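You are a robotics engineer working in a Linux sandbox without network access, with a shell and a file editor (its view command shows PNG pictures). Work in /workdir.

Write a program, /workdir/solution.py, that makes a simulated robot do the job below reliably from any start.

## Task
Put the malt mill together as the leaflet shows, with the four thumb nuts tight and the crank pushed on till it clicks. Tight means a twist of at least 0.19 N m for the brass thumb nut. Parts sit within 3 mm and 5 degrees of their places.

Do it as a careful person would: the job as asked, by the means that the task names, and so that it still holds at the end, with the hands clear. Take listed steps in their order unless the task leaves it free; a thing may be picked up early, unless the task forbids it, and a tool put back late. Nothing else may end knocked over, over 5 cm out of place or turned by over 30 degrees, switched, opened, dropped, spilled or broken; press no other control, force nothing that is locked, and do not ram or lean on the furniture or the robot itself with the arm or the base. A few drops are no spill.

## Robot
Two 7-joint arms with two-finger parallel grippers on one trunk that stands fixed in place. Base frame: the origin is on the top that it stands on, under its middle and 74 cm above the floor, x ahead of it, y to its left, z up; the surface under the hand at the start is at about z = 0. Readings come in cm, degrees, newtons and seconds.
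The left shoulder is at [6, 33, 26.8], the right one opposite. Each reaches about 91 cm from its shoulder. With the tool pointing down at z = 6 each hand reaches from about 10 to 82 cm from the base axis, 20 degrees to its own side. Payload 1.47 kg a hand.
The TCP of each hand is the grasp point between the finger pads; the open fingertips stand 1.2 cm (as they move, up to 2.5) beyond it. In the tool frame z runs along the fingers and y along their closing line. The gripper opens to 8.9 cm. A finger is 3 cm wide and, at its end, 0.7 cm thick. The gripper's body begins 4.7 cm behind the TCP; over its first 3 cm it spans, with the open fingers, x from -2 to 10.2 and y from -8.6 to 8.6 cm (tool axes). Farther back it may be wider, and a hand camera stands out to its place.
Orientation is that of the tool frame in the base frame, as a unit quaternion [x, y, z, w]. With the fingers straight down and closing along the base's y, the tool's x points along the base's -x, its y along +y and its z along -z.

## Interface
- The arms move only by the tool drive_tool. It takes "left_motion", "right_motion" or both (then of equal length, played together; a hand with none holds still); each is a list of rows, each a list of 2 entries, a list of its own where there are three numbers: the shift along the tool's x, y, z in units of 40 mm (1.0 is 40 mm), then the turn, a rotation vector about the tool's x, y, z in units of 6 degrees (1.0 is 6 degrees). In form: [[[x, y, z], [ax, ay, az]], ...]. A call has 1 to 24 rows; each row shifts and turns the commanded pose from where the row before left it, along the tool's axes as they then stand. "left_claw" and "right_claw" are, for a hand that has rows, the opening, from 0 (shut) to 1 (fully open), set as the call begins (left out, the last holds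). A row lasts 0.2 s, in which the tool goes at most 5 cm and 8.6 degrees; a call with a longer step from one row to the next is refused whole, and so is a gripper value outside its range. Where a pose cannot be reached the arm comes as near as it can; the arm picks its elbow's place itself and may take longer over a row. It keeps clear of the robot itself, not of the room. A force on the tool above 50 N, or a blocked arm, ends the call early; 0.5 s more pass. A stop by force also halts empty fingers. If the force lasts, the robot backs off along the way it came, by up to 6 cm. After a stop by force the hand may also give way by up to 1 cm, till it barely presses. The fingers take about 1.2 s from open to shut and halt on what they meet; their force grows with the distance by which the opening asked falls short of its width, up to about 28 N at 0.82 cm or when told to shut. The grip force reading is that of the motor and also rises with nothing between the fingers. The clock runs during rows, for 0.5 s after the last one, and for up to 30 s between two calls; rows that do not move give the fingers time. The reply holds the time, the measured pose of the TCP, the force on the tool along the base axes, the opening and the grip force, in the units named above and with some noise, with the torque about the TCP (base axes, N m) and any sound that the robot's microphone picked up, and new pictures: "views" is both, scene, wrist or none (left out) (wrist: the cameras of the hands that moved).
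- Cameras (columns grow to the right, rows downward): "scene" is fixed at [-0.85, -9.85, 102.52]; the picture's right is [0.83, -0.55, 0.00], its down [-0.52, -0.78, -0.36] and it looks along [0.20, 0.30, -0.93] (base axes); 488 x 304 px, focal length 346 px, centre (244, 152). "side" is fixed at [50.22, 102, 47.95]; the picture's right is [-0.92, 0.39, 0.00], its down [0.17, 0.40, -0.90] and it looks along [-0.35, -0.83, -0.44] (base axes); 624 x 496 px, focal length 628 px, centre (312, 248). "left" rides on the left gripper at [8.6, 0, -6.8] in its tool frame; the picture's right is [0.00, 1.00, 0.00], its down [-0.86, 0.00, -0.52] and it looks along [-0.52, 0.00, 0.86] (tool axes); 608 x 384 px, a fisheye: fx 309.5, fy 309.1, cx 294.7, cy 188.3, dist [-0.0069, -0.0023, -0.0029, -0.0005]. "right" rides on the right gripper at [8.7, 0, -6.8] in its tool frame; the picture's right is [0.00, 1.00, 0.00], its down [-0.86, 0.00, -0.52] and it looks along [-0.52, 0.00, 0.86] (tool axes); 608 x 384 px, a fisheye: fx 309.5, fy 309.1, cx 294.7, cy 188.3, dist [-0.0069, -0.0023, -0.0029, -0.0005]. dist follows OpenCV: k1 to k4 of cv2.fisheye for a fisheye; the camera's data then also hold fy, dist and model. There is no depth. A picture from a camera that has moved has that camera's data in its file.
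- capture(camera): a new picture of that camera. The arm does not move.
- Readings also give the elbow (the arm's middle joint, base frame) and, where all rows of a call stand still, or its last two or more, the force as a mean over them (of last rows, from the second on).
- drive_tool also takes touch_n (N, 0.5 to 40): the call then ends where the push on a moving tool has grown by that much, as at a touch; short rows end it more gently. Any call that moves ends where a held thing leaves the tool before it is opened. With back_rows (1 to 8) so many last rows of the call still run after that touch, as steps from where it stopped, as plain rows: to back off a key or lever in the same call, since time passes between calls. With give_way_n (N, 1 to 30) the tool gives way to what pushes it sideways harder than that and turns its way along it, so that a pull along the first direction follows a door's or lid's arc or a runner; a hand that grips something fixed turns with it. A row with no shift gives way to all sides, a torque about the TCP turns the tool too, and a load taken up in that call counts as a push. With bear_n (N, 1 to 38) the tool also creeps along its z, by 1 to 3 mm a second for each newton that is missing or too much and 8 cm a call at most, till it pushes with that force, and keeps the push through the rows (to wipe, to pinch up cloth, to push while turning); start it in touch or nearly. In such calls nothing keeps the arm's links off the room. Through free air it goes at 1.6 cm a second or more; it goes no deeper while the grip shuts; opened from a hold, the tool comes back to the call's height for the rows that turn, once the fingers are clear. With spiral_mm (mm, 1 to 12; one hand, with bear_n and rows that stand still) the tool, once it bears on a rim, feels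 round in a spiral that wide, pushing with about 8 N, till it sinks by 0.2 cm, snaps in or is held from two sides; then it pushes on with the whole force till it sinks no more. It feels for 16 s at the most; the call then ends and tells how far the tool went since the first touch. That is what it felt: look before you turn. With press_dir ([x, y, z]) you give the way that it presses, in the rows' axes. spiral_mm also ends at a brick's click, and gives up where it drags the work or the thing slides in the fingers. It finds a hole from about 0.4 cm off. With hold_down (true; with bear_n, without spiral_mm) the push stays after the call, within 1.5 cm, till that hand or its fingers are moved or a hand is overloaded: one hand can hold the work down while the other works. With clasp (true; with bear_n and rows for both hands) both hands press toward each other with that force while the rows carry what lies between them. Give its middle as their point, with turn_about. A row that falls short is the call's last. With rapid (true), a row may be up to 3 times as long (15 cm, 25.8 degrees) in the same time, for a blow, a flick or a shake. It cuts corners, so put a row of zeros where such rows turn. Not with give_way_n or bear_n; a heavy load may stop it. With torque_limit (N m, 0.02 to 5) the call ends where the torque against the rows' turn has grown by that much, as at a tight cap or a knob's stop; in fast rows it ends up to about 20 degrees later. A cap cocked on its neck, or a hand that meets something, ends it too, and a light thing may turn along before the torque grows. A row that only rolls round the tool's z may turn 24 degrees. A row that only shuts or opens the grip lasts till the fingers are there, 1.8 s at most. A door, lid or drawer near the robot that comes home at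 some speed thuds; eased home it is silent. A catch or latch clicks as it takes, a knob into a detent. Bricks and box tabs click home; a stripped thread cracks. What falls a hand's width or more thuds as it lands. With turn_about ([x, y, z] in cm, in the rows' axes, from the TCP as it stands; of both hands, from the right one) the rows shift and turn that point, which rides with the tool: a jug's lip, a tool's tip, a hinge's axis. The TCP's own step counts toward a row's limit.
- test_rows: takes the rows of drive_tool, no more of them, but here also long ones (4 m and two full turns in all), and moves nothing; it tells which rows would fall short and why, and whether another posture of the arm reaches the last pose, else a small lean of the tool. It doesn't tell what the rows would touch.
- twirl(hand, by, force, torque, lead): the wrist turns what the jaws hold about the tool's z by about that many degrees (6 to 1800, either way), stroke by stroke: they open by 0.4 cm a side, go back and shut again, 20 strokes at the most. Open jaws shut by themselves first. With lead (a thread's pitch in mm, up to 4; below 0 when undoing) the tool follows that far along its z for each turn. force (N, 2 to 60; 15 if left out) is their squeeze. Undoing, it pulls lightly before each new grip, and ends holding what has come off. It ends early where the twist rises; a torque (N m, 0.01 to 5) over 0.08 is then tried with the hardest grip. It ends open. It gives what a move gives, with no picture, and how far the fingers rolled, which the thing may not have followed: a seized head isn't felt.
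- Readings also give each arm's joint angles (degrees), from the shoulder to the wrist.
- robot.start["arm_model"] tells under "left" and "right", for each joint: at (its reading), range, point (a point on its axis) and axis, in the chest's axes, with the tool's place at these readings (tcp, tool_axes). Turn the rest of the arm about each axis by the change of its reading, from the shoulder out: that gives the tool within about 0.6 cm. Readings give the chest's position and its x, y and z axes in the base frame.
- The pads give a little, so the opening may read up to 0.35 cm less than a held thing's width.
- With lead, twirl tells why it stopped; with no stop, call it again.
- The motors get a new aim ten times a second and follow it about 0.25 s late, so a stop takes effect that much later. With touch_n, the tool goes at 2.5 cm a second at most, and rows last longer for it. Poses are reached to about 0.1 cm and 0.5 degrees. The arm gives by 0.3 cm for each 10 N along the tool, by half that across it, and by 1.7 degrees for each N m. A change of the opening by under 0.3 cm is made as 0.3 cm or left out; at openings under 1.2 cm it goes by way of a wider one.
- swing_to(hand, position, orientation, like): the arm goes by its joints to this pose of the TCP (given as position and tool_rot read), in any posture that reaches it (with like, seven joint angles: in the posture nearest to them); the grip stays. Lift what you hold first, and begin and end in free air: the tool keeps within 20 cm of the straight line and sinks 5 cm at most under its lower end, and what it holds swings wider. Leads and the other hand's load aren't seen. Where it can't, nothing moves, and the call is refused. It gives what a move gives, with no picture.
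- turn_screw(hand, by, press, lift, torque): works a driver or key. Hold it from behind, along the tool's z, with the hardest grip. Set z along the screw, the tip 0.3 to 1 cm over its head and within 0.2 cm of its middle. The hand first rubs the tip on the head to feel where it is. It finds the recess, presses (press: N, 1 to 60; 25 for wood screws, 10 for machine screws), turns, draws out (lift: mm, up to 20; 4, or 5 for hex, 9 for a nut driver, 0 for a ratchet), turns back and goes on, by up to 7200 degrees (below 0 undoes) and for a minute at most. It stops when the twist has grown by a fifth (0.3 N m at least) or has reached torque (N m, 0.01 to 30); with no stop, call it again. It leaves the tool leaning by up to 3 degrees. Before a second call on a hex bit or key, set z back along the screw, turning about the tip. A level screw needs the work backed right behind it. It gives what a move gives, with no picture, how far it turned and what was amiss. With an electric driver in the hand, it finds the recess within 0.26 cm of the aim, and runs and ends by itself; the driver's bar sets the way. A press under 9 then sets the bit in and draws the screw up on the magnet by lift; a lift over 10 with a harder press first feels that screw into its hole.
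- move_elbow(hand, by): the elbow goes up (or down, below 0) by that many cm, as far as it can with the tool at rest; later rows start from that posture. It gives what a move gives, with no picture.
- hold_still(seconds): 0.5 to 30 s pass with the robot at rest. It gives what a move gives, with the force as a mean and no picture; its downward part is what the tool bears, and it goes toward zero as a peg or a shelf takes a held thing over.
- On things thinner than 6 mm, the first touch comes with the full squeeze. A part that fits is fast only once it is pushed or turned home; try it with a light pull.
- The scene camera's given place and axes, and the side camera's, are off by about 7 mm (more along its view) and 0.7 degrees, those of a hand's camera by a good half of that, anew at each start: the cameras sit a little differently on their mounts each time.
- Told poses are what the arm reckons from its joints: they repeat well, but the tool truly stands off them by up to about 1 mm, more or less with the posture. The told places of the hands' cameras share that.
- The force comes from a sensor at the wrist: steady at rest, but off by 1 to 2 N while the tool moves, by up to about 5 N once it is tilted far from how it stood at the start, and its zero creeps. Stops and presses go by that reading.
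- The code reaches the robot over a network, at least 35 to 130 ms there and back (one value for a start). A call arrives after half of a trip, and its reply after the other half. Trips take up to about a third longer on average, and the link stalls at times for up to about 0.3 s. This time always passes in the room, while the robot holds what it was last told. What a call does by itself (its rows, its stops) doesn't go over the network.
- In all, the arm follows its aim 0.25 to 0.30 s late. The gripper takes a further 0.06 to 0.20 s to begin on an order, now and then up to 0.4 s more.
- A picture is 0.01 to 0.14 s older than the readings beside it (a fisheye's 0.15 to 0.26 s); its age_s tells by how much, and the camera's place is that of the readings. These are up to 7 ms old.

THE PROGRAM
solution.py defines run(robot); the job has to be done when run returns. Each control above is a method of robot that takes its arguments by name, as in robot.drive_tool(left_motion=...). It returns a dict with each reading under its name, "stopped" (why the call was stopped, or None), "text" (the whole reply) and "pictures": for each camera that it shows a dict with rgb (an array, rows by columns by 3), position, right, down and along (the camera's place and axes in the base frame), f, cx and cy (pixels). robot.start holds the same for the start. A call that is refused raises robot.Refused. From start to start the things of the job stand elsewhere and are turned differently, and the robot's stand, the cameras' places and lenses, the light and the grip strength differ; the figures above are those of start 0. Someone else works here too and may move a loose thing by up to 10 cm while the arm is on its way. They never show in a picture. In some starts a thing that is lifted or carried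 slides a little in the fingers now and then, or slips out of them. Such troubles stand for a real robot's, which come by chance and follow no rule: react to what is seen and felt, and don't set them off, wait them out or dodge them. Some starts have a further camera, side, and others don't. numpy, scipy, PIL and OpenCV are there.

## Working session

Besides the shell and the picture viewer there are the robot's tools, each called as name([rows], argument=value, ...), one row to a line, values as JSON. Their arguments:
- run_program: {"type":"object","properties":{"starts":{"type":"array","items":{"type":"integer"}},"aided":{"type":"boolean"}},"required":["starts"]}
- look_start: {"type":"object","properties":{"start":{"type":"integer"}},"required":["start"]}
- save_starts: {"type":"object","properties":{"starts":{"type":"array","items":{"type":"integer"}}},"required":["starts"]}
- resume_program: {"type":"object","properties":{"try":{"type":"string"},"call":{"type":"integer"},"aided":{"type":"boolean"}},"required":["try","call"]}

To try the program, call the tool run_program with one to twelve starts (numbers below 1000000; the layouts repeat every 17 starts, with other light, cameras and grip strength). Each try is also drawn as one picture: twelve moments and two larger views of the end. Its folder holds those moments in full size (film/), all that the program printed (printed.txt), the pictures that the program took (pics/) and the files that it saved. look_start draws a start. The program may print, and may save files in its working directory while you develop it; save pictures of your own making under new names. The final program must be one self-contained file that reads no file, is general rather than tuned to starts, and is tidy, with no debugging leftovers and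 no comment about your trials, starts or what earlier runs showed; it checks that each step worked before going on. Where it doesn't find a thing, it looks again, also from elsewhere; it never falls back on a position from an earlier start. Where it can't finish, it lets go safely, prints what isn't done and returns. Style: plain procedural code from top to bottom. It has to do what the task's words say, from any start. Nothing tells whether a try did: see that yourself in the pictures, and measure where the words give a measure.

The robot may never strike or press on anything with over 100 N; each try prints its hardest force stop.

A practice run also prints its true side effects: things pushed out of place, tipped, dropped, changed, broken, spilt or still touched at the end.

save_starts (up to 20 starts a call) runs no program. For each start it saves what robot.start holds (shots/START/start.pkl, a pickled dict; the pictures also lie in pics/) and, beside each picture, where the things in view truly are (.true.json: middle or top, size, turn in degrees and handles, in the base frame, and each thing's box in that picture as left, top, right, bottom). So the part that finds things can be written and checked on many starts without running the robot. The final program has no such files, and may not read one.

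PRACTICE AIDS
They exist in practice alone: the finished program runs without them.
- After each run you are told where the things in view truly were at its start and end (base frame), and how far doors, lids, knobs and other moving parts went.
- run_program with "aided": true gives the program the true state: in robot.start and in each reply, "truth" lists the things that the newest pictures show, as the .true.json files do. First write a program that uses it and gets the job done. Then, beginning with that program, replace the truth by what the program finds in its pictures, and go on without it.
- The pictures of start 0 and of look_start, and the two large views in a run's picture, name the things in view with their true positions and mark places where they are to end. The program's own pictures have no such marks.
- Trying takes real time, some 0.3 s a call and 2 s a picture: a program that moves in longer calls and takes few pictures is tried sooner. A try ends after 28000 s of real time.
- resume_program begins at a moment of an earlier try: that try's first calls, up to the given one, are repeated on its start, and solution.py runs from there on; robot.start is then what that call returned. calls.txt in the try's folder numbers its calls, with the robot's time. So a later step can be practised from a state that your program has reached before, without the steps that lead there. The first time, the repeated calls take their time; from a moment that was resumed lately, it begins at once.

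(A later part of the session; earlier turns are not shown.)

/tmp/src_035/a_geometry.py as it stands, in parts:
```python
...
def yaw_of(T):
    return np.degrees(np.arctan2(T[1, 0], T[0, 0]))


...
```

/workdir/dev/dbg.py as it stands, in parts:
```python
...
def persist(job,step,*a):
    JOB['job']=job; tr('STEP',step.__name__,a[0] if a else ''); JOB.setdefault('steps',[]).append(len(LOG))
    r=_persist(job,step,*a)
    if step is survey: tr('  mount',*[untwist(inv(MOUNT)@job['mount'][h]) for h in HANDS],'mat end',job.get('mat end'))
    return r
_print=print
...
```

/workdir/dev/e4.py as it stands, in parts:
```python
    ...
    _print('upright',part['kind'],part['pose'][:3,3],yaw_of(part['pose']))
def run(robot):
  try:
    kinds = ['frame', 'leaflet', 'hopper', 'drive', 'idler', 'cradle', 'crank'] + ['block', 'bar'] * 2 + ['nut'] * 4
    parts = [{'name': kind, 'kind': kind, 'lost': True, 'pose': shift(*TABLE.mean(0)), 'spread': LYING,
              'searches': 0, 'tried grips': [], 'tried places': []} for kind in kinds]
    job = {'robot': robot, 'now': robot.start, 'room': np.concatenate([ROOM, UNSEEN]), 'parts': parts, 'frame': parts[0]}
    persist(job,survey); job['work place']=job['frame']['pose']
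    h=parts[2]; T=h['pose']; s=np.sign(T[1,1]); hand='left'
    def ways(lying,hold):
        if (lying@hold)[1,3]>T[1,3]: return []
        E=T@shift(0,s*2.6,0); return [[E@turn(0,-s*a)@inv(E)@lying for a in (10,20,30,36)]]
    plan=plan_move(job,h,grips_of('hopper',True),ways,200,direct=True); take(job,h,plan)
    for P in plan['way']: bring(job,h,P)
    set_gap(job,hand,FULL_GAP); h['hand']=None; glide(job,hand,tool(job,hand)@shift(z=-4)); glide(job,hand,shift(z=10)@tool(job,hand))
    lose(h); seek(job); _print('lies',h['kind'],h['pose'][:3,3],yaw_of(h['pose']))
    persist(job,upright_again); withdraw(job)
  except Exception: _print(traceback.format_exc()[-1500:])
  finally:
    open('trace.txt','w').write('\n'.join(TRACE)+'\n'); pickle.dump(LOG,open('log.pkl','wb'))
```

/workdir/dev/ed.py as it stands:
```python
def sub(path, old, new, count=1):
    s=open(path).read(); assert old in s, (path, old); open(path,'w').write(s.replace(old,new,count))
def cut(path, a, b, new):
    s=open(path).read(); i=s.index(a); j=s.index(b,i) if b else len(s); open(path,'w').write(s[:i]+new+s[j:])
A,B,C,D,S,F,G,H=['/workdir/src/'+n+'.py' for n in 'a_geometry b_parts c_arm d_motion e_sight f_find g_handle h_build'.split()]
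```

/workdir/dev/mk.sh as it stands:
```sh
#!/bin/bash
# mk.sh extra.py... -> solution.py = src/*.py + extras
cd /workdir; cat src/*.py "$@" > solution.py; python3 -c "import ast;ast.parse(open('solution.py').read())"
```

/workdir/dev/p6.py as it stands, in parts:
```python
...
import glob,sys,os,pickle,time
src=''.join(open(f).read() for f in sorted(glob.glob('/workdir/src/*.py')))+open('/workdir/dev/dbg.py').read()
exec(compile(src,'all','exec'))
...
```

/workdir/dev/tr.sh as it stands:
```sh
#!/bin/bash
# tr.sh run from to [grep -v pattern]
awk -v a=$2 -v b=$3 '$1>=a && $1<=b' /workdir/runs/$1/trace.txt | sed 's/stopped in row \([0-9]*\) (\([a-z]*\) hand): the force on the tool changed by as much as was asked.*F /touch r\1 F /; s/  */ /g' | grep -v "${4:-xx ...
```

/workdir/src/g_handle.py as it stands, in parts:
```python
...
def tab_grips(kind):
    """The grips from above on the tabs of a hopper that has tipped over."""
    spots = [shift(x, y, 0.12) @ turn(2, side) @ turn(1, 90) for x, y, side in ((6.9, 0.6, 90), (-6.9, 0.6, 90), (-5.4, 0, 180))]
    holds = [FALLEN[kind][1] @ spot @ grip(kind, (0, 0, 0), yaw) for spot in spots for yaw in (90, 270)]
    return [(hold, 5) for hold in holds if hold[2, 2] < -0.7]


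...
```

run_program(starts=[251,258,7,9])

```text
start 251: the program ran to its end; ended at 232 s after 69 calls; force stops 0; side effects: none; picture: runs/037_start251/film.png
truly, at the start (base frame, cm): mill frame middle [29.5, 12.9, 7.3], turned -178.0 degrees; bronze bearing block middle [21.5, 30.2, 1.1], turned -66.0 degrees; black bearing bar middle [35.8, 28.9, 1.4], turned -103.0 degrees; bronze bearing block middle [21.5, 40.2, 1.1], turned -105.0 degrees; black bearing bar middle [36.9, 36.6, 1.4], turned -88.0 degrees; long drive roller middle [22.2, -7.0, 2.2], turned 171.0 degrees; short idler roller middle [29.3, -7.0, 2.2], turned 171.0 degrees; grain hopper middle [25.0, 52.3, 5.0], turned -170.0 degrees; brass thumb nut middle [9.6, -0.9, 0.9], turned -168.0 degrees; brass thumb nut middle [5.2, 19.0, 0.9], turned 164.0 degrees; brass thumb nut middle [21.1, 23.7, 0.9], turned 90.0 degrees; brass thumb nut middle [14.5, 15.1, 0.9], turned -63.0 degrees; red handled crank middle [40.4, -9.3, 1.2], turned 17.0 degrees; mill leaflet middle [59.8, 23.2, 13.3], turned -88.0 degrees; roller cradle middle [25.8, -6.4, 1.1], turned -99.0 degrees; red banded airlock middle [42.2, 68.5, 5.5], turned 90.0 degrees
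truly, at the end (base frame, cm): mill frame middle [29.5, 12.9, 7.3], turned -178.0 degrees; bronze bearing block middle [21.5, 30.2, 1.1], turned -66.0 degrees; black bearing bar middle [35.8, 28.9, 1.4], turned -103.0 degrees; bronze bearing block middle [21.5, 40.2, 1.1], turned -105.0 degrees; black bearing bar middle [36.9, 36.6, 1.4], turned -88.0 degrees; long drive roller middle [22.2, -7.0, 2.2], turned 171.0 degrees; short idler roller middle [29.3, -7.0, 2.2], turned 171.0 degrees; grain hopper middle [26.6, 55.8, 5.0], turned 9.0 degrees; brass thumb nut middle [9.6, -0.9, 0.9], turned -168.0 degrees; brass thumb nut middle [5.2, 19.0, 0.9], turned 164.0 degrees; brass thumb nut middle [21.1, 23.7, 0.9], turned 90.0 degrees; brass thumb nut middle [14.5, 15.1, 0.9], turned -63.0 degrees; red handled crank middle [40.4, -9.3, 1.2], turned 17.0 degrees; red bung middle [20.7, 75.5, 1.6], turned 90.0 degrees; yellow bung middle [20.7, 68.5, 1.6], turned 90.0 degrees; blue bung middle [20.7, 82.5, 1.6], turned 90.0 degrees
lies hopper on its side [24.52 53.5   2.46] 98.59203429398383
upright hopper [26.57 55.87 -0.  ] -170.95670194828892

start 258: the program ran to its end; ended at 87 s after 32 calls; force stops 0; side effects: none; picture: runs/037_start258/film.png
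truly, at the start (base frame, cm): mill frame middle [18.4, 19.1, 7.3], turned 93.0 degrees; bronze bearing block middle [23.7, 40.8, 1.1], turned 50.0 degrees; black bearing bar middle [33.7, 28.6, 1.4], turned -123.0 degrees; bronze bearing block middle [42.6, 32.9, 1.1], turned -177.0 degrees; black bearing bar middle [40.1, 16.1, 1.4], turned -62.0 degrees; long drive roller middle [21.6, -8.0, 2.2], turned -178.0 degrees; short idler roller middle [28.5, -6.6, 2.2], turned -178.0 degrees; grain hopper middle [30.0, 53.9, 5.0], turned -178.0 degrees; brass thumb nut middle [43.5, 22.8, 0.9], turned -11.0 degrees; brass thumb nut middle [37.0, 37.2, 0.9], turned -95.0 degrees; brass thumb nut middle [12.6, 4.6, 0.9], turned 84.0 degrees; brass thumb nut middle [29.4, 7.4, 0.9], turned -82.0 degrees; red handled crank middle [38.9, 1.8, 1.2], turned -2.0 degrees; red banded airlock middle [42.2, 68.5, 5.5], turned 90.0 degrees; white airlock bell middle [34.7, 68.5, 2.1], turned 90.0 degrees; blue banded airlock middle [42.2, 75.5, 5.5], turned 90.0 degrees
truly, at the end (base frame, cm): mill frame middle [18.4, 19.1, 7.3], turned 93.0 degrees; bronze bearing block middle [23.7, 40.8, 1.1], turned 50.0 degrees; black bearing bar middle [33.7, 28.6, 1.4], turned -123.0 degrees; bronze bearing block middle [42.6, 32.9, 1.1], turned -177.0 degrees; black bearing bar middle [40.1, 16.1, 1.4], turned -62.0 degrees; long drive roller middle [21.6, -8.0, 2.2], turned -178.0 degrees; short idler roller middle [28.5, -6.6, 2.2], turned -178.0 degrees; grain hopper middle [35.7, 50.2, 5.0], turned 175.0 degrees; brass thumb nut middle [43.5, 22.8, 0.9], turned -11.0 degrees; brass thumb nut middle [37.0, 37.2, 0.9], turned -95.0 degrees; brass thumb nut middle [12.6, 4.6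, 0.9], turned 84.0 degrees; brass thumb nut middle [29.4, 7.4, 0.9], turned -82.0 degrees; red handled crank middle [38.9, 1.8, 1.2], turned -2.0 degrees; white airlock bell middle [34.7, 68.5, 2.1], turned 90.0 degrees; blue dust cap middle [28.0, 68.5, 0.6], turned 90.0 degrees; red banded airlock middle [42.2, 68.5, 5.5], turned 90.0 degrees
Traceback (most recent call last):
  File "solution.py", line 2110, in run
    plan=plan_move(job,h,grips_of('hopper',True),ways,200,direct=True); take(job,h,plan)
                                                                        ~~~~^^^^^^^^^^^^
  File "solution.py", line 2056, in g
    t0=time.process_time(); c=who(); r=f(*a,**k); after(c,time.process_time()-t0,r,*a,**k); return r
                                       ~^^^^^^^^
  File "solution.py", line 1452, in take
    raise Stuck(f'the {kind} is not where it was')
<run_path>.Stuck: the hopper is not where it was

start 7: the program ran to its end; ended at 220 s after 69 calls; force stops 0; side effects: none; picture: runs/037_start7/film.png
truly, at the start (base frame, cm): mill frame middle [27.7, 27.0, 7.3], turned -93.0 degrees; bronze bearing block middle [15.9, 41.8, 1.1], turned -118.0 degrees; black bearing bar middle [31.1, 44.4, 1.4], turned -86.0 degrees; bronze bearing block middle [42.5, 19.9, 1.1], turned -23.0 degrees; black bearing bar middle [45.8, 50.5, 1.4], turned -4.0 degrees; long drive roller middle [21.6, 0.2, 2.2], turned -179.0 degrees; short idler roller middle [28.6, 1.5, 2.2], turned -179.0 degrees; grain hopper middle [29.9, 56.9, 5.0], turned 177.0 degrees; brass thumb nut middle [31.6, 14.7, 0.9], turned 136.0 degrees; brass thumb nut middle [12.1, 13.7, 0.9], turned 133.0 degrees; brass thumb nut middle [41.2, 41.5, 0.9], turned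 159.0 degrees; brass thumb nut middle [7.0, 8.2, 0.9], turned 63.0 degrees; red handled crank middle [39.9, -2.8, 1.2], turned -15.0 degrees; mill leaflet middle [59.1, 27.0, 13.3], turned -90.0 degrees; roller cradle middle [25.0, 1.4, 1.1], turned -89.0 degrees; red banded airlock middle [42.2, 73.5, 5.5], turned 90.0 degrees
truly, at the end (base frame, cm): mill frame middle [27.7, 27.0, 7.3], turned -93.0 degrees; bronze bearing block middle [15.9, 41.8, 1.1], turned -118.0 degrees; black bearing bar middle [31.1, 44.4, 1.4], turned -86.0 degrees; bronze bearing block middle [42.5, 19.9, 1.1], turned -23.0 degrees; black bearing bar middle [45.8, 50.5, 1.4], turned -4.0 degrees; long drive roller middle [21.6, 0.2, 2.2], turned -179.0 degrees; short idler roller middle [28.6, 1.5, 2.2], turned -179.0 degrees; grain hopper middle [31.1, 60.7, 5.0], turned 176.0 degrees; brass thumb nut middle [31.6, 14.7, 0.9], turned 136.0 degrees; brass thumb nut middle [12.1, 13.7, 0.9], turned 133.0 degrees; brass thumb nut middle [41.2, 41.5, 0.9], turned 159.0 degrees; brass thumb nut middle [7.0, 8.2, 0.9], turned 63.0 degrees; red handled crank middle [39.9, -2.8, 1.2], turned -15.0 degrees; yellow bung middle [20.7, 73.5, 1.6], turned 90.0 degrees; red bung middle [20.7, 80.5, 1.6], turned 90.0 degrees; blue dust cap middle [28.0, 73.5, 0.6], turned 90.0 degrees
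lies hopper on its side [30.12 58.65  2.48] 87.61634251677802
#58 Mishap: stopped (left hand): the held thing left the tool; the commanded pose is now the measured one
upright hopper [31.1  60.75  0.  ] 176.04061424793667

start 9: the program ran to its end; ended at 318 s after 92 calls; force stops 0; side effects: st bung yellow tipped; picture: runs/037_start9/film.png
truly, at the start (base frame, cm): mill frame middle [30.4, 18.0, 7.3], turned -96.0 degrees; bronze bearing block middle [11.9, 12.1, 1.1], turned -58.0 degrees; black bearing bar middle [36.8, 35.3, 1.4], turned -67.0 degrees; bronze bearing block middle [21.7, 36.5, 1.1], turned -87.0 degrees; black bearing bar middle [37.2, 47.6, 1.4], turned 178.0 degrees; long drive roller middle [21.4, -10.8, 2.2], turned 179.0 degrees; short idler roller middle [28.4, -9.8, 2.2], turned 179.0 degrees; grain hopper middle [22.2, 51.3, 5.0], turned 17.0 degrees; brass thumb nut middle [13.1, -16.0, 0.9], turned -108.0 degrees; brass thumb nut middle [36.4, -1.5, 0.9], turned -164.0 degrees; brass thumb nut middle [36.3, -14.4, 0.9], turned -81.0 degrees; brass thumb nut middle [43.6, 13.2, 0.9], turned -78.0 degrees; red handled crank middle [48.1, -8.8, 1.2], turned -13.0 degrees; mill leaflet middle [58.8, 23.9, 13.3], turned -88.0 degrees; roller cradle middle [24.9, -9.7, 1.1], turned -91.0 degrees
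truly, at the end (base frame, cm): mill frame middle [30.4, 18.0, 7.3], turned -96.0 degrees; bronze bearing block middle [11.9, 12.1, 1.1], turned -58.0 degrees; black bearing bar middle [36.8, 35.3, 1.4], turned -67.0 degrees; bronze bearing block middle [21.7, 36.5, 1.1], turned -87.0 degrees; black bearing bar middle [37.2, 47.6, 1.4], turned 178.0 degrees; long drive roller middle [21.4, -10.8, 2.2], turned 179.0 degrees; short idler roller middle [28.4, -9.8, 2.2], turned 179.0 degrees; grain hopper middle [38.4, -34.2, 5.0], turned -173.0 degrees; brass thumb nut middle [13.1, -16.0, 0.9], turned -108.0 degrees; brass thumb nut middle [36.4, -1.5, 0.9], turned -164.0 degrees; brass thumb nut middle [36.3, -14.4, 0.9], turned -81.0 degrees; brass thumb nut middle [43.6, 13.2, 0.9], turned -78.0 degrees; red handled crank middle [48.1, -8.8, 1.2], turned -13.0 degrees; red bung middle [20.7, 70.5, 1.6], turned 90.0 degrees; blue bung middle [20.7, 77.5, 1.6], turned 90.0 degrees; yellow dust cap middle [28.0, 70.5, 0.6], turned 90.0 degrees
lies hopper on its side [22.16 52.07  1.9 ] 106.70441630021055
#51 Mishap: the hopper on its side is not where it was
upright hopper [ 38.4  -34.22   0.02] 7.403156962861477
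```

```bash
cd /workdir && for s in 251 7 9; do echo == $s; dev/tr.sh 037_start$s 26 200 "search\|path\|find" | cut -c1-150 | tail -32; done
```

```text
== 251
 28 80 match take hopper 0.76 577 [25.04 52.33 0.13] -170.2
 31 83 match take hopper 0.71 548 [25.08 52.3 0.15] -170.3
 33 86 took hopper left 0.29 25.80
 42 100 identify 1 hopper on its side 0.73 [24.45 53.46 2.58] 99 12.7s
 46 118 identify 2 hopper on its side 0.79 [24.52 53.5 2.46] 99 29.2s
 46 118 STEP upright_again 
 46 118 plan plan_turning hopper on its side [24.52 53.5 ] ('left', 16, 'pitch 15', array([26.5, 56. ])) 0.2s
 49 153 match take hopper on its side 0.67 533 [24.38 53.63 2.55] 98.0
 52 157 match take hopper on its side 0.62 478 [24.38 53.63 2.53] 98.1
 54 160 took hopper on its side left 0.31 25.80
 64 179 identify 1 hopper 0.64 [26.58 55.84 0.21] -171 14.4s
 68 200 identify 2 hopper 0.68 [26.57 55.87 -0. ] -171 30.6s
 68 200 plan plan_from hopper [26.57 55.87] ('left', 6, 'pitch 0', array([30., 10.])) 0.3s
== 7
 28 76 match take hopper 0.79 535 [29.93 56.89 0.08] 177.4
 31 80 match take hopper 0.79 502 [29.92 56.89 0.07] 177.4
 33 83 took hopper left 0.29 24.80
 42 95 identify 1 hopper on its side 0.69 [30.13 58.72 2.47] 88 12.3s
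 46 113 identify 2 hopper on its side 0.76 [30.12 58.65 2.48] 88 28.6s
 46 113 STEP upright_again 
 46 113 plan plan_turning hopper on its side [30.12 58.65] ('left', 17, 'pitch 0', array([29.5, 59. ])) 0.3s
 50 149 match take hopper on its side 0.79 572 [30.14 58.76 2.51] 87.5
 53 153 match take hopper on its side 0.66 378 [30.1 58.77 2.49] 87.6
 55 156 took hopper on its side left 0.47 27.00
 58 161 STOP stopped (left hand): the held thing left the tool; the commanded pose is now the measured one F [-0.5, -1.4, 0.8] T [-0.02, -0.03, -0.07]
 58 161 PRINT Mishap: stopped (left hand): the held thing left the tool; the commanded pose is now the measured one
 64 169 identify 1 hopper 0.69 [31.15 60.83 0.11] 176 13.1s
 68 188 identify 2 hopper 0.60 [31.1 60.75 0. ] 176 29.8s
 68 188 plan plan_from hopper [31.1 60.75] ('left', 5, 'pitch 0', array([30., 10.])) 0.3s
== 9
 28 81 match take hopper 0.78 578 [22.19 51.3 0.15] -163.4
 31 85 match take hopper 0.74 549 [22.24 51.29 0.19] -163.4
 33 88 took hopper left 0.30 25.40
 42 100 identify 1 hopper on its side 0.52 [21.08 51.54 2.06] 107 13.3s
 46 120 identify 2 hopper on its side 0.74 [22.16 52.07 1.9 ] 107 30.5s
 46 120 STEP upright_again 
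 46 120 plan plan_turning hopper on its side [22.16 52.07] None 0.0s
 46 120 plan plan_turning hopper on its side [ 38.5 -20.5] ('right', 10, 'pitch 0', array([ 46. , -32.5])) 0.5s
 46 120 plan plan_relocation hopper on its side [22.16 52.07] None 0.0s
 46 120 plan plan_relocation hopper on its side [22.16 52.07] ('left', 28, 'pitch 24', array([ 38.5, -20.5])) 0.2s
 51 157 match take hopper on its side 0.23 384 [21.71 52.94 1.52] 104.6
 51 157 PRINT Mishap: the hopper on its side is not where it was
 57 166 identify 1 hopper on its side 0.75 [21.13 41.78 2.56] 98 14.1s
 61 189 identify 2 hopper on its side 0.76 [21.05 41.81 2.46] 98 30.8s
 61 189 plan plan_turning hopper on its side [21.05 41.81] ('left', 19, 'pitch 15', array([ 38.5, -34. ])) 0.6s
 64 223 match take hopper on its side 0.75 565 [21.1 41.85 2.48] 98.0
 67 226 match take hopper on its side 0.73 512 [21.09 41.87 2.5 ] 98.0
 69 229 took hopper on its side left 0.41 26.20
 87 264 identify 1 hopper 0.64 [ 38.44 -34.15 0.14] 7 14.8s
 91 285 identify 2 hopper 0.68 [ 38.4 -34.22 0.02] 7 31.0s
 91 285 plan plan_from hopper [ 38.4 -34.22] ('right', 5, 'pitch 0', array([30., 10.])) 0.2s
```

View /workdir/runs/037_start9/film.png

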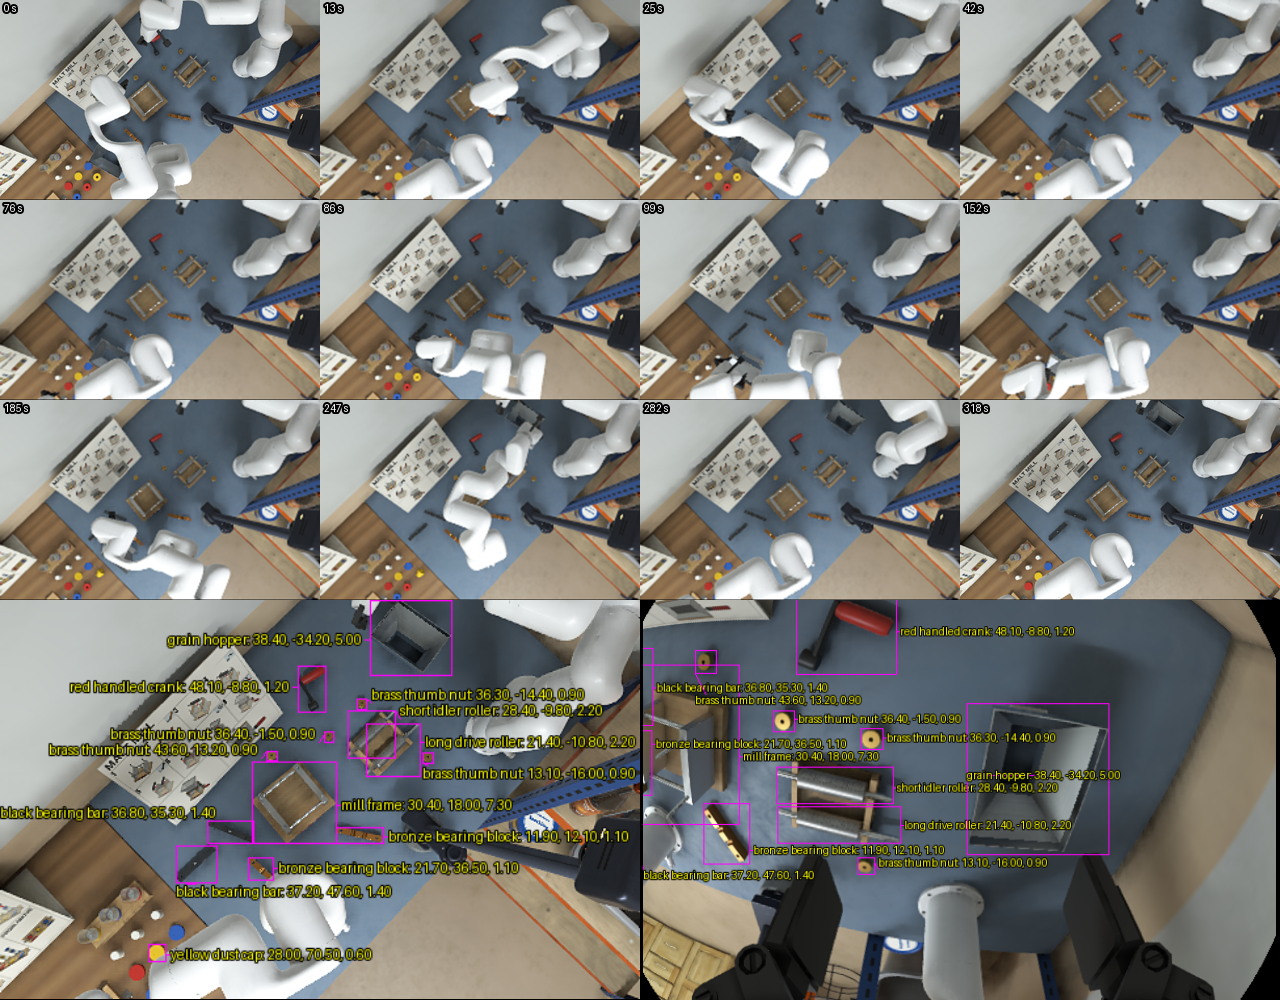

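```bash
cd /workdir && python3 - <<'E'
exec(open('/workdir/dev/ed.py').read())
sub('dev/e4.py',"    persist(job,upright_again)","""    global grips_of
    keep=grips_of; grips_of=lambda kind,exact: tab_grips(kind) if kind.startswith('hopper on') and not exact else keep(kind,exact)
    persist(job,clear_away,h); _print('moved',h['kind'],h['pose'][:3,3],yaw_of(h['pose'])); grips_of=keep
    persist(job,upright_again)""")
sub('dev/e4.py',"    h=parts[2]; T=h['pose']; s=np.sign(T[1,1]); hand='left'\n","    h=parts[2]; T=h['pose']; s=np.sign(T[1,1]); hand='left'\n")
sub('dev/dbg.py',"a[0] if a else ''","a[0] if a and not isinstance(a[0],dict) else ''")
E
dev/mk.sh dev/dbg.py dev/e4.py
```

```text
(no output)
```

run_program(starts=[251,7,3,10])

```text
start 251: the program crashed; ended at 0 s after 0 calls; force stops 0; side effects: none; picture: runs/038_start251/film.png
truly, at the start (base frame, cm): mill frame middle [29.5, 12.9, 7.3], turned -178.0 degrees; bronze bearing block middle [21.5, 30.2, 1.1], turned -66.0 degrees; black bearing bar middle [35.8, 28.9, 1.4], turned -103.0 degrees; bronze bearing block middle [21.5, 40.2, 1.1], turned -105.0 degrees; black bearing bar middle [36.9, 36.6, 1.4], turned -88.0 degrees; long drive roller middle [22.2, -7.0, 2.2], turned 171.0 degrees; short idler roller middle [29.3, -7.0, 2.2], turned 171.0 degrees; grain hopper middle [25.0, 52.3, 5.0], turned -170.0 degrees; brass thumb nut middle [9.6, -0.9, 0.9], turned -168.0 degrees; brass thumb nut middle [5.2, 19.0, 0.9], turned 164.0 degrees; brass thumb nut middle [21.1, 23.7, 0.9], turned 90.0 degrees; brass thumb nut middle [14.5, 15.1, 0.9], turned -63.0 degrees; red handled crank middle [40.4, -9.3, 1.2], turned 17.0 degrees; mill leaflet middle [59.8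, 23.2, 13.3], turned -88.0 degrees; roller cradle middle [25.8, -6.4, 1.1], turned -99.0 degrees; red banded airlock middle [42.2, 68.5, 5.5], turned 90.0 degrees
truly, at the end (base frame, cm): mill frame middle [29.5, 12.9, 7.3], turned -178.0 degrees; bronze bearing block middle [21.5, 30.2, 1.1], turned -66.0 degrees; black bearing bar middle [35.8, 28.9, 1.4], turned -103.0 degrees; bronze bearing block middle [21.5, 40.2, 1.1], turned -105.0 degrees; black bearing bar middle [36.9, 36.6, 1.4], turned -88.0 degrees; long drive roller middle [22.2, -7.0, 2.2], turned 171.0 degrees; short idler roller middle [29.3, -7.0, 2.2], turned 171.0 degrees; grain hopper middle [25.0, 52.3, 5.0], turned -170.0 degrees; brass thumb nut middle [9.6, -0.9, 0.9], turned -168.0 degrees; brass thumb nut middle [5.2, 19.0, 0.9], turned 164.0 degrees; brass thumb nut middle [21.1, 23.7, 0.9], turned 90.0 degrees; brass thumb nut middle [14.5, 15.1, 0.9], turned -63.0 degrees; red handled crank middle [40.4, -9.3, 1.2], turned 17.0 degrees; mill leaflet middle [59.8, 23.2, 13.3], turned -88.0 degrees; roller cradle middle [25.8, -6.4, 1.1], turned -99.0 degrees; red banded airlock middle [42.2, 68.5, 5.5], turned 90.0 degrees
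Traceback (most recent call last):
  File "solution.py", line 2114
    global grips_of
    ^^^^^^^^^^^^^^^
SyntaxError: name 'grips_of' is used prior to global declaration

start 7: the program crashed; ended at 0 s after 0 calls; force stops 0; side effects: none; picture: runs/038_start7/film.png
truly, at the start (base frame, cm): mill frame middle [27.7, 27.0, 7.3], turned -93.0 degrees; bronze bearing block middle [15.9, 41.8, 1.1], turned -118.0 degrees; black bearing bar middle [31.1, 44.4, 1.4], turned -86.0 degrees; bronze bearing block middle [42.5, 19.9, 1.1], turned -23.0 degrees; black bearing bar middle [45.8, 50.5, 1.4], turned -4.0 degrees; long drive roller middle [21.6, 0.2, 2.2], turned -179.0 degrees; short idler roller middle [28.6, 1.5, 2.2], turned -179.0 degrees; grain hopper middle [29.9, 56.9, 5.0], turned 177.0 degrees; brass thumb nut middle [31.6, 14.7, 0.9], turned 136.0 degrees; brass thumb nut middle [12.1, 13.7, 0.9], turned 133.0 degrees; brass thumb nut middle [41.2, 41.5, 0.9], turned 159.0 degrees; brass thumb nut middle [7.0, 8.2, 0.9], turned 63.0 degrees; red handled crank middle [39.9, -2.8, 1.2], turned -15.0 degrees; mill leaflet middle [59.1, 27.0, 13.3], turned -90.0 degrees; roller cradle middle [25.0, 1.4, 1.1], turned -89.0 degrees; red banded airlock middle [42.2, 73.5, 5.5], turned 90.0 degrees
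truly, at the end (base frame, cm): mill frame middle [27.7, 27.0, 7.3], turned -93.0 degrees; bronze bearing block middle [15.9, 41.8, 1.1], turned -118.0 degrees; black bearing bar middle [31.1, 44.4, 1.4], turned -86.0 degrees; bronze bearing block middle [42.5, 19.9, 1.1], turned -23.0 degrees; black bearing bar middle [45.8, 50.5, 1.4], turned -4.0 degrees; long drive roller middle [21.6, 0.2, 2.2], turned -179.0 degrees; short idler roller middle [28.6, 1.5, 2.2], turned -179.0 degrees; grain hopper middle [29.9, 56.9, 5.0], turned 177.0 degrees; brass thumb nut middle [31.6, 14.7, 0.9], turned 136.0 degrees; brass thumb nut middle [12.1, 13.7, 0.9], turned 133.0 degrees; brass thumb nut middle [41.2, 41.5, 0.9], turned 159.0 degrees; brass thumb nut middle [7.0, 8.2, 0.9], turned 63.0 degrees; red handled crank middle [39.9, -2.8, 1.2], turned -15.0 degrees; mill leaflet middle [59.1, 27.0, 13.3], turned -90.0 degrees; roller cradle middle [25.0, 1.4, 1.1], turned -89.0 degrees; red banded airlock middle [42.2, 73.5, 5.5], turned 90.0 degrees
Traceback (most recent call last):
  File "solution.py", line 2114
    global grips_of
    ^^^^^^^^^^^^^^^
SyntaxError: name 'grips_of' is used prior to global declaration

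start 3: the program crashed; ended at 0 s after 0 calls; force stops 0; side effects: none; picture: runs/038_start3/film.png
truly, at the start (base frame, cm): mill frame middle [18.4, 19.1, 7.3], turned 93.0 degrees; bronze bearing block middle [23.7, 40.8, 1.1], turned 50.0 degrees; black bearing bar middle [33.7, 28.6, 1.4], turned -123.0 degrees; bronze bearing block middle [42.6, 32.9, 1.1], turned -177.0 degrees; black bearing bar middle [40.1, 16.1, 1.4], turned -62.0 degrees; long drive roller middle [21.6, -8.0, 2.2], turned -178.0 degrees; short idler roller middle [28.5, -6.6, 2.2], turned -178.0 degrees; grain hopper middle [30.0, 53.9, 5.0], turned -178.0 degrees; brass thumb nut middle [43.5, 22.8, 0.9], turned -11.0 degrees; brass thumb nut middle [37.0, 37.2, 0.9], turned -95.0 degrees; brass thumb nut middle [12.6, 4.6, 0.9], turned 84.0 degrees; brass thumb nut middle [29.4, 7.4, 0.9], turned -82.0 degrees; red handled crank middle [38.9, 1.8, 1.2], turned -2.0 degrees; red banded airlock middle [42.2, 68.5, 5.5], turned 90.0 degrees; white airlock bell middle [34.7, 68.5, 2.1], turned 90.0 degrees; mill leaflet middle [60.0, 21.5, 13.3], turned -90.0 degrees
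truly, at the end (base frame, cm): mill frame middle [18.4, 19.1, 7.3], turned 93.0 degrees; bronze bearing block middle [23.7, 40.8, 1.1], turned 50.0 degrees; black bearing bar middle [33.7, 28.6, 1.4], turned -123.0 degrees; bronze bearing block middle [42.6, 32.9, 1.1], turned -177.0 degrees; black bearing bar middle [40.1, 16.1, 1.4], turned -62.0 degrees; long drive roller middle [21.6, -8.0, 2.2], turned -178.0 degrees; short idler roller middle [28.5, -6.6, 2.2], turned -178.0 degrees; grain hopper middle [30.0, 53.9, 5.0], turned -178.0 degrees; brass thumb nut middle [43.5, 22.8, 0.9], turned -11.0 degrees; brass thumb nut middle [37.0, 37.2, 0.9], turned -95.0 degrees; brass thumb nut middle [12.6, 4.6, 0.9], turned 84.0 degrees; brass thumb nut middle [29.4, 7.4, 0.9], turned -82.0 degrees; red handled crank middle [38.9, 1.8, 1.2], turned -2.0 degrees; red banded airlock middle [42.2, 68.5, 5.5], turned 90.0 degrees; white airlock bell middle [34.7, 68.5, 2.1], turned 90.0 degrees; mill leaflet middle [60.0, 21.5, 13.3], turned -90.0 degrees
Traceback (most recent call last):
  File "solution.py", line 2114
    global grips_of
    ^^^^^^^^^^^^^^^
SyntaxError: name 'grips_of' is used prior to global declaration

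start 10: the program crashed; ended at 0 s after 0 calls; force stops 0; side effects: none; picture: runs/038_start10/film.png
truly, at the start (base frame, cm): mill frame middle [29.7, 16.8, 7.3], turned -94.0 degrees; bronze bearing block middle [13.5, 10.7, 1.1], turned 17.0 degrees; black bearing bar middle [39.1, 30.7, 1.4], turned -78.0 degrees; bronze bearing block middle [5.1, 20.8, 1.1], turned 79.0 degrees; black bearing bar middle [37.9, 36.1, 1.4], turned -85.0 degrees; long drive roller middle [13.6, -13.7, 2.2], turned -179.0 degrees; short idler roller middle [20.6, -12.4, 2.2], turned -179.0 degrees; grain hopper middle [37.3, 46.9, 5.0], turned -11.0 degrees; brass thumb nut middle [18.1, 1.0, 0.9], turned -102.0 degrees; brass thumb nut middle [45.9, 15.5, 0.9], turned -93.0 degrees; brass thumb nut middle [39.9, -2.6, 0.9], turned 123.0 degrees; brass thumb nut middle [40.9, 14.1, 0.9], turned -176.0 degrees; red handled crank middle [30.7, -12.9, 1.2], turned 12.0 degrees; mill leaflet middle [60.1, 14.6, 13.3], turned -89.0 degrees; roller cradle middle [17.0, -12.5, 1.1], turned -89.0 degrees
truly, at the end (base frame, cm): mill frame middle [29.7, 16.8, 7.3], turned -94.0 degrees; bronze bearing block middle [13.5, 10.7, 1.1], turned 17.0 degrees; black bearing bar middle [39.1, 30.7, 1.4], turned -78.0 degrees; bronze bearing block middle [5.1, 20.8, 1.1], turned 79.0 degrees; black bearing bar middle [37.9, 36.1, 1.4], turned -85.0 degrees; long drive roller middle [13.6, -13.7, 2.2], turned -179.0 degrees; short idler roller middle [20.6, -12.4, 2.2], turned -179.0 degrees; grain hopper middle [37.3, 46.9, 5.0], turned -11.0 degrees; brass thumb nut middle [18.1, 1.0, 0.9], turned -102.0 degrees; brass thumb nut middle [45.9, 15.5, 0.9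], turned -93.0 degrees; brass thumb nut middle [39.9, -2.6, 0.9], turned 123.0 degrees; brass thumb nut middle [40.9, 14.1, 0.9], turned -176.0 degrees; red handled crank middle [30.7, -12.9, 1.2], turned 12.0 degrees; mill leaflet middle [60.1, 14.6, 13.3], turned -89.0 degrees; roller cradle middle [17.0, -12.5, 1.1], turned -89.0 degrees
Traceback (most recent call last):
  File "solution.py", line 2114
    global grips_of
    ^^^^^^^^^^^^^^^
SyntaxError: name 'grips_of' is used prior to global declaration
```

```bash
cd /workdir && sed -i '/^    global grips_of$/d' dev/e4.py && sed -i 's/^def run(robot):$/def run(robot):\n  global grips_of/' dev/e4.py && sed -i "s/python3 -c \"import ast.*/python3 -c \"compile(open('solution.py').read(),'s','exec')\"/" dev/mk.sh && dev/mk.sh dev/dbg.py dev/e4.py && echo ok
```

```text
ok
```

run_program(starts=[251,7,3,10])

```text
start 251: the program ran to its end; ended at 352 s after 110 calls; force stops 0; side effects: none; picture: runs/039_start251/film.png
truly, at the start (base frame, cm): mill frame middle [29.5, 12.9, 7.3], turned -178.0 degrees; bronze bearing block middle [21.5, 30.2, 1.1], turned -66.0 degrees; black bearing bar middle [35.8, 28.9, 1.4], turned -103.0 degrees; bronze bearing block middle [21.5, 40.2, 1.1], turned -105.0 degrees; black bearing bar middle [36.9, 36.6, 1.4], turned -88.0 degrees; long drive roller middle [22.2, -7.0, 2.2], turned 171.0 degrees; short idler roller middle [29.3, -7.0, 2.2], turned 171.0 degrees; grain hopper middle [25.0, 52.3, 5.0], turned -170.0 degrees; brass thumb nut middle [9.6, -0.9, 0.9], turned -168.0 degrees; brass thumb nut middle [5.2, 19.0, 0.9], turned 164.0 degrees; brass thumb nut middle [21.1, 23.7, 0.9], turned 90.0 degrees; brass thumb nut middle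 [14.5, 15.1, 0.9], turned -63.0 degrees; red handled crank middle [40.4, -9.3, 1.2], turned 17.0 degrees; mill leaflet middle [59.8, 23.2, 13.3], turned -88.0 degrees; roller cradle middle [25.8, -6.4, 1.1], turned -99.0 degrees; red banded airlock middle [42.2, 68.5, 5.5], turned 90.0 degrees
truly, at the end (base frame, cm): mill frame middle [29.5, 12.9, 7.3], turned -178.0 degrees; bronze bearing block middle [21.5, 30.2, 1.1], turned -66.0 degrees; black bearing bar middle [35.8, 28.9, 1.4], turned -103.0 degrees; bronze bearing block middle [21.5, 40.2, 1.1], turned -105.0 degrees; black bearing bar middle [36.9, 36.6, 1.4], turned -88.0 degrees; long drive roller middle [22.2, -7.0, 2.2], turned 171.0 degrees; short idler roller middle [29.3, -7.0, 2.2], turned 171.0 degrees; grain hopper middle [34.2, -34.2, 5.0], turned 19.0 degrees; brass thumb nut middle [9.6, -0.9, 0.9], turned -168.0 degrees; brass thumb nut middle [5.2, 19.0, 0.9], turned 164.0 degrees; brass thumb nut middle [21.1, 23.7, 0.9], turned 90.0 degrees; brass thumb nut middle [14.5, 15.1, 0.9], turned -63.0 degrees; red handled crank middle [40.4, -9.3, 1.2], turned 17.0 degrees; blue bung middle [20.7, 82.5, 1.6], turned 90.0 degrees; white airlock bell middle [34.7, 75.5, 2.1], turned 90.0 degrees; red dust cap middle [28.0, 82.5, 0.6], turned 90.0 degrees
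lies hopper on its side [24.74 53.73  2.57] 99.88400728081045
#57 Mishap: stopped (left hand): the held thing left the tool; the commanded pose is now the measured one
moved hopper on its side [ 38.57 -22.03   2.53] -71.70618416886336
upright hopper [ 34.2  -34.26   0.18] 18.795586899710433

start 7: the program ran to its end; ended at 270 s after 91 calls; force stops 0; side effects: none; picture: runs/039_start7/film.png
truly, at the start (base frame, cm): mill frame middle [27.7, 27.0, 7.3], turned -93.0 degrees; bronze bearing block middle [15.9, 41.8, 1.1], turned -118.0 degrees; black bearing bar middle [31.1, 44.4, 1.4], turned -86.0 degrees; bronze bearing block middle [42.5, 19.9, 1.1], turned -23.0 degrees; black bearing bar middle [45.8, 50.5, 1.4], turned -4.0 degrees; long drive roller middle [21.6, 0.2, 2.2], turned -179.0 degrees; short idler roller middle [28.6, 1.5, 2.2], turned -179.0 degrees; grain hopper middle [29.9, 56.9, 5.0], turned 177.0 degrees; brass thumb nut middle [31.6, 14.7, 0.9], turned 136.0 degrees; brass thumb nut middle [12.1, 13.7, 0.9], turned 133.0 degrees; brass thumb nut middle [41.2, 41.5, 0.9], turned 159.0 degrees; brass thumb nut middle [7.0, 8.2, 0.9], turned 63.0 degrees; red handled crank middle [39.9, -2.8, 1.2], turned -15.0 degrees; mill leaflet middle [59.1, 27.0, 13.3], turned -90.0 degrees; roller cradle middle [25.0, 1.4, 1.1], turned -89.0 degrees; red banded airlock middle [42.2, 73.5, 5.5], turned 90.0 degrees
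truly, at the end (base frame, cm): mill frame middle [27.7, 27.0, 7.3], turned -93.0 degrees; bronze bearing block middle [15.9, 41.8, 1.1], turned -118.0 degrees; black bearing bar middle [31.1, 44.4, 1.4], turned -86.0 degrees; bronze bearing block middle [42.5, 19.9, 1.1], turned -23.0 degrees; black bearing bar middle [45.8, 50.5, 1.4], turned -4.0 degrees; long drive roller middle [21.6, 0.2, 2.2], turned -179.0 degrees; short idler roller middle [28.6, 1.5, 2.2], turned -179.0 degrees; grain hopper middle [32.8, -25.2, 5.0], turned 41.0 degrees; brass thumb nut middle [31.6, 14.7, 0.9], turned 136.0 degrees; brass thumb nut middle [12.1, 13.7, 0.9], turned 133.0 degrees; brass thumb nut middle [41.2, 41.5, 0.9], turned 159.0 degrees; brass thumb nut middle [7.0, 8.2, 0.9], turned 63.0 degrees; red handled crank middle [39.9, -2.8, 1.2], turned -15.0 degrees; yellow bung middle [20.7, 73.5, 1.6], turned 90.0 degrees; red banded airlock middle [42.2, 73.5, 5.5], turned 90.0 degrees; blue banded airlock middle [42.2, 80.5, 5.5], turned 90.0 degrees
lies hopper on its side [30.02 58.38  2.47] 86.56262349027325
moved hopper on its side [ 29.53 -17.61   2.39] -48.97902948141778
upright hopper [ 32.73 -25.18  -0.02] -138.69188426968202

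start 3: the program ran to its end; ended at 84 s after 32 calls; force stops 0; side effects: none; picture: runs/039_start3/film.png
truly, at the start (base frame, cm): mill frame middle [18.4, 19.1, 7.3], turned 93.0 degrees; bronze bearing block middle [23.7, 40.8, 1.1], turned 50.0 degrees; black bearing bar middle [33.7, 28.6, 1.4], turned -123.0 degrees; bronze bearing block middle [42.6, 32.9, 1.1], turned -177.0 degrees; black bearing bar middle [40.1, 16.1, 1.4], turned -62.0 degrees; long drive roller middle [21.6, -8.0, 2.2], turned -178.0 degrees; short idler roller middle [28.5, -6.6, 2.2], turned -178.0 degrees; grain hopper middle [30.0, 53.9, 5.0], turned -178.0 degrees; brass thumb nut middle [43.5, 22.8, 0.9], turned -11.0 degrees; brass thumb nut middle [37.0, 37.2, 0.9], turned -95.0 degrees; brass thumb nut middle [12.6, 4.6, 0.9], turned 84.0 degrees; brass thumb nut middle [29.4, 7.4, 0.9], turned -82.0 degrees; red handled crank middle [38.9, 1.8, 1.2], turned -2.0 degrees; red banded airlock middle [42.2, 68.5, 5.5], turned 90.0 degrees; white airlock bell middle [34.7, 68.5, 2.1], turned 90.0 degrees; mill leaflet middle [60.0, 21.5, 13.3], turned -90.0 degrees
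truly, at the end (base frame, cm): mill frame middle [18.4, 19.1, 7.3], turned 93.0 degrees; bronze bearing block middle [23.7, 40.8, 1.1], turned 50.0 degrees; black bearing bar middle [33.7, 28.6, 1.4], turned -123.0 degrees; bronze bearing block middle [42.6, 32.9, 1.1], turned -177.0 degrees; black bearing bar middle [40.1, 16.1, 1.4], turned -62.0 degrees; long drive roller middle [21.6, -8.0, 2.2], turned -178.0 degrees; short idler roller middle [28.5, -6.6, 2.2], turned -178.0 degrees; grain hopper middle [33.0, 46.7, 5.0], turned 178.0 degrees; brass thumb nut middle [43.5, 22.8, 0.9], turned -11.0 degrees; brass thumb nut middle [37.0, 37.2, 0.9], turned -95.0 degrees; brass thumb nut middle [12.6, 4.6, 0.9], turned 84.0 degrees; brass thumb nut middle [29.4, 7.4, 0.9], turned -82.0 degrees; red handled crank middle [38.9, 1.8, 1.2], turned -2.0 degrees; white airlock bell middle [34.7, 68.5, 2.1], turned 90.0 degrees; blue dust cap middle [28.0, 68.5, 0.6], turned 90.0 degrees; red banded airlock middle [42.2, 68.5, 5.5], turned 90.0 degrees
Traceback (most recent call last):
  File "solution.py", line 2111, in run
    plan=plan_move(job,h,grips_of('hopper',True),ways,200,direct=True); take(job,h,plan)
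                                                                        ~~~~^^^^^^^^^^^^
  File "solution.py", line 2056, in g
    t0=time.process_time(); c=who(); r=f(*a,**k); after(c,time.process_time()-t0,r,*a,**k); return r
                                       ~^^^^^^^^
  File "solution.py", line 1452, in take
    raise Stuck(f'the {kind} is not where it was')
<run_path>.Stuck: the hopper is not where it was

start 10: the program ran to its end; ended at 262 s after 89 calls; force stops 0; side effects: none; picture: runs/039_start10/film.png
truly, at the start (base frame, cm): mill frame middle [29.7, 16.8, 7.3], turned -94.0 degrees; bronze bearing block middle [13.5, 10.7, 1.1], turned 17.0 degrees; black bearing bar middle [39.1, 30.7, 1.4], turned -78.0 degrees; bronze bearing block middle [5.1, 20.8, 1.1], turned 79.0 degrees; black bearing bar middle [37.9, 36.1, 1.4], turned -85.0 degrees; long drive roller middle [13.6, -13.7, 2.2], turned -179.0 degrees; short idler roller middle [20.6, -12.4, 2.2], turned -179.0 degrees; grain hopper middle [37.3, 46.9, 5.0], turned -11.0 degrees; brass thumb nut middle [18.1, 1.0, 0.9], turned -102.0 degrees; brass thumb nut middle [45.9, 15.5, 0.9], turned -93.0 degrees; brass thumb nut middle [39.9, -2.6, 0.9], turned 123.0 degrees; brass thumb nut middle [40.9, 14.1, 0.9], turned -176.0 degrees; red handled crank middle [30.7, -12.9, 1.2], turned 12.0 degrees; mill leaflet middle [60.1, 14.6, 13.3], turned -89.0 degrees; roller cradle middle [17.0, -12.5, 1.1], turned -89.0 degrees
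truly, at the end (base frame, cm): mill frame middle [29.7, 16.8, 7.3], turned -94.0 degrees; bronze bearing block middle [13.5, 10.7, 1.1], turned 17.0 degrees; black bearing bar middle [39.1, 30.7, 1.4], turned -78.0 degrees; bronze bearing block middle [5.1, 20.8, 1.1], turned 79.0 degrees; black bearing bar middle [37.9, 36.1, 1.4], turned -85.0 degrees; long drive roller middle [13.6, -13.7, 2.2], turned -179.0 degrees; short idler roller middle [20.6, -12.4, 2.2], turned -179.0 degrees; grain hopper middle [23.4, 48.3, 5.0], turned -146.0 degrees; brass thumb nut middle [18.1, 1.0, 0.9], turned -102.0 degrees; brass thumb nut middle [45.9, 15.5, 0.9], turned -93.0 degrees; brass thumb nut middle [39.9, -2.6, 0.9], turned 123.0 degrees; brass thumb nut middle [40.9, 14.1, 0.9], turned -176.0 degrees; red handled crank middle [30.7, -12.9, 1.2], turned 12.0 degrees; red bung middle [20.7, 70.5, 1.6], turned 90.0 degrees; blue bung middle [20.7, 77.5, 1.6], turned 90.0 degrees; yellow bung middle [20.7, 63.5, 1.6], turned 90.0 degrees
lies hopper on its side [37.72 48.29  2.45] 78.67585405724633
moved hopper on its side [28.07 42.48  2.39] 169.30865166290573
upright hopper [23.43 48.23 -0.  ] 34.10921047086758
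```

```bash
cd /workdir && cp -r src /tmp/src_039; for d in runs/0{18,19,22,24,26,27,31,32,33,34,35}_start*; do n=$(grep -c "slipped\|stopped on its way\|left the tool" $d/printed.txt); m=$(grep -c "not where it was" $d/printed.txt); s=${d#*start}; echo -n "$s(L$((s%17))):$n/$m  "; done; echo; dev/mk.sh dev/dbg.py
```

```text
102(L0):1/0  103(L1):2/0  106(L4):0/0  111(L9):1/1  121(L2):0/1  122(L3):0/0  124(L5):0/0  125(L6):0/1  126(L7):2/0  127(L8):0/0  129(L10):0/0  130(L11):0/0  204(L0):0/0  205(L1):3/0  208(L4):3/0  212(L8):0/1  213(L9):0/0  216(L12):0/1  217(L13):1/1  218(L14):0/0  206(L2):0/0  207(L3):2/1  209(L5):0/0  210(L6):2/0  211(L7):0/1  219(L15):0/0  220(L16):0/0  221(L0):1/0  222(L1):0/0  225(L4):1/0  229(L8):0/0  231(L10):0/0  232(L11):1/0  233(L12):0/1  234(L13):0/0  235(L14):0/0  236(L15):0/0  237(L16):0/1  238(L0):0/0  239(L1):0/1  240(L2):1/1  241(L3):0/0  242(L4):3/0  243(L5):0/0  244(L6):2/0  245(L7):0/0  246(L8):0/0  247(L9):3/1  248(L10):0/0  249(L11):0/1  250(L12):0/1  251(L13):0/0  252(L14):3/0  253(L15):0/1  254(L16):0/0  255(L0):0/0  246(L8):0/1  250(L12):0/1  251(L13):1/1  252(L14):0/1  250(L12):2/0  251(L13):2/0  256(L1):0/0  257(L2):0/0  258(L3):5/1  259(L4):0/1  260(L5):3/0  264(L9):0/0  
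```

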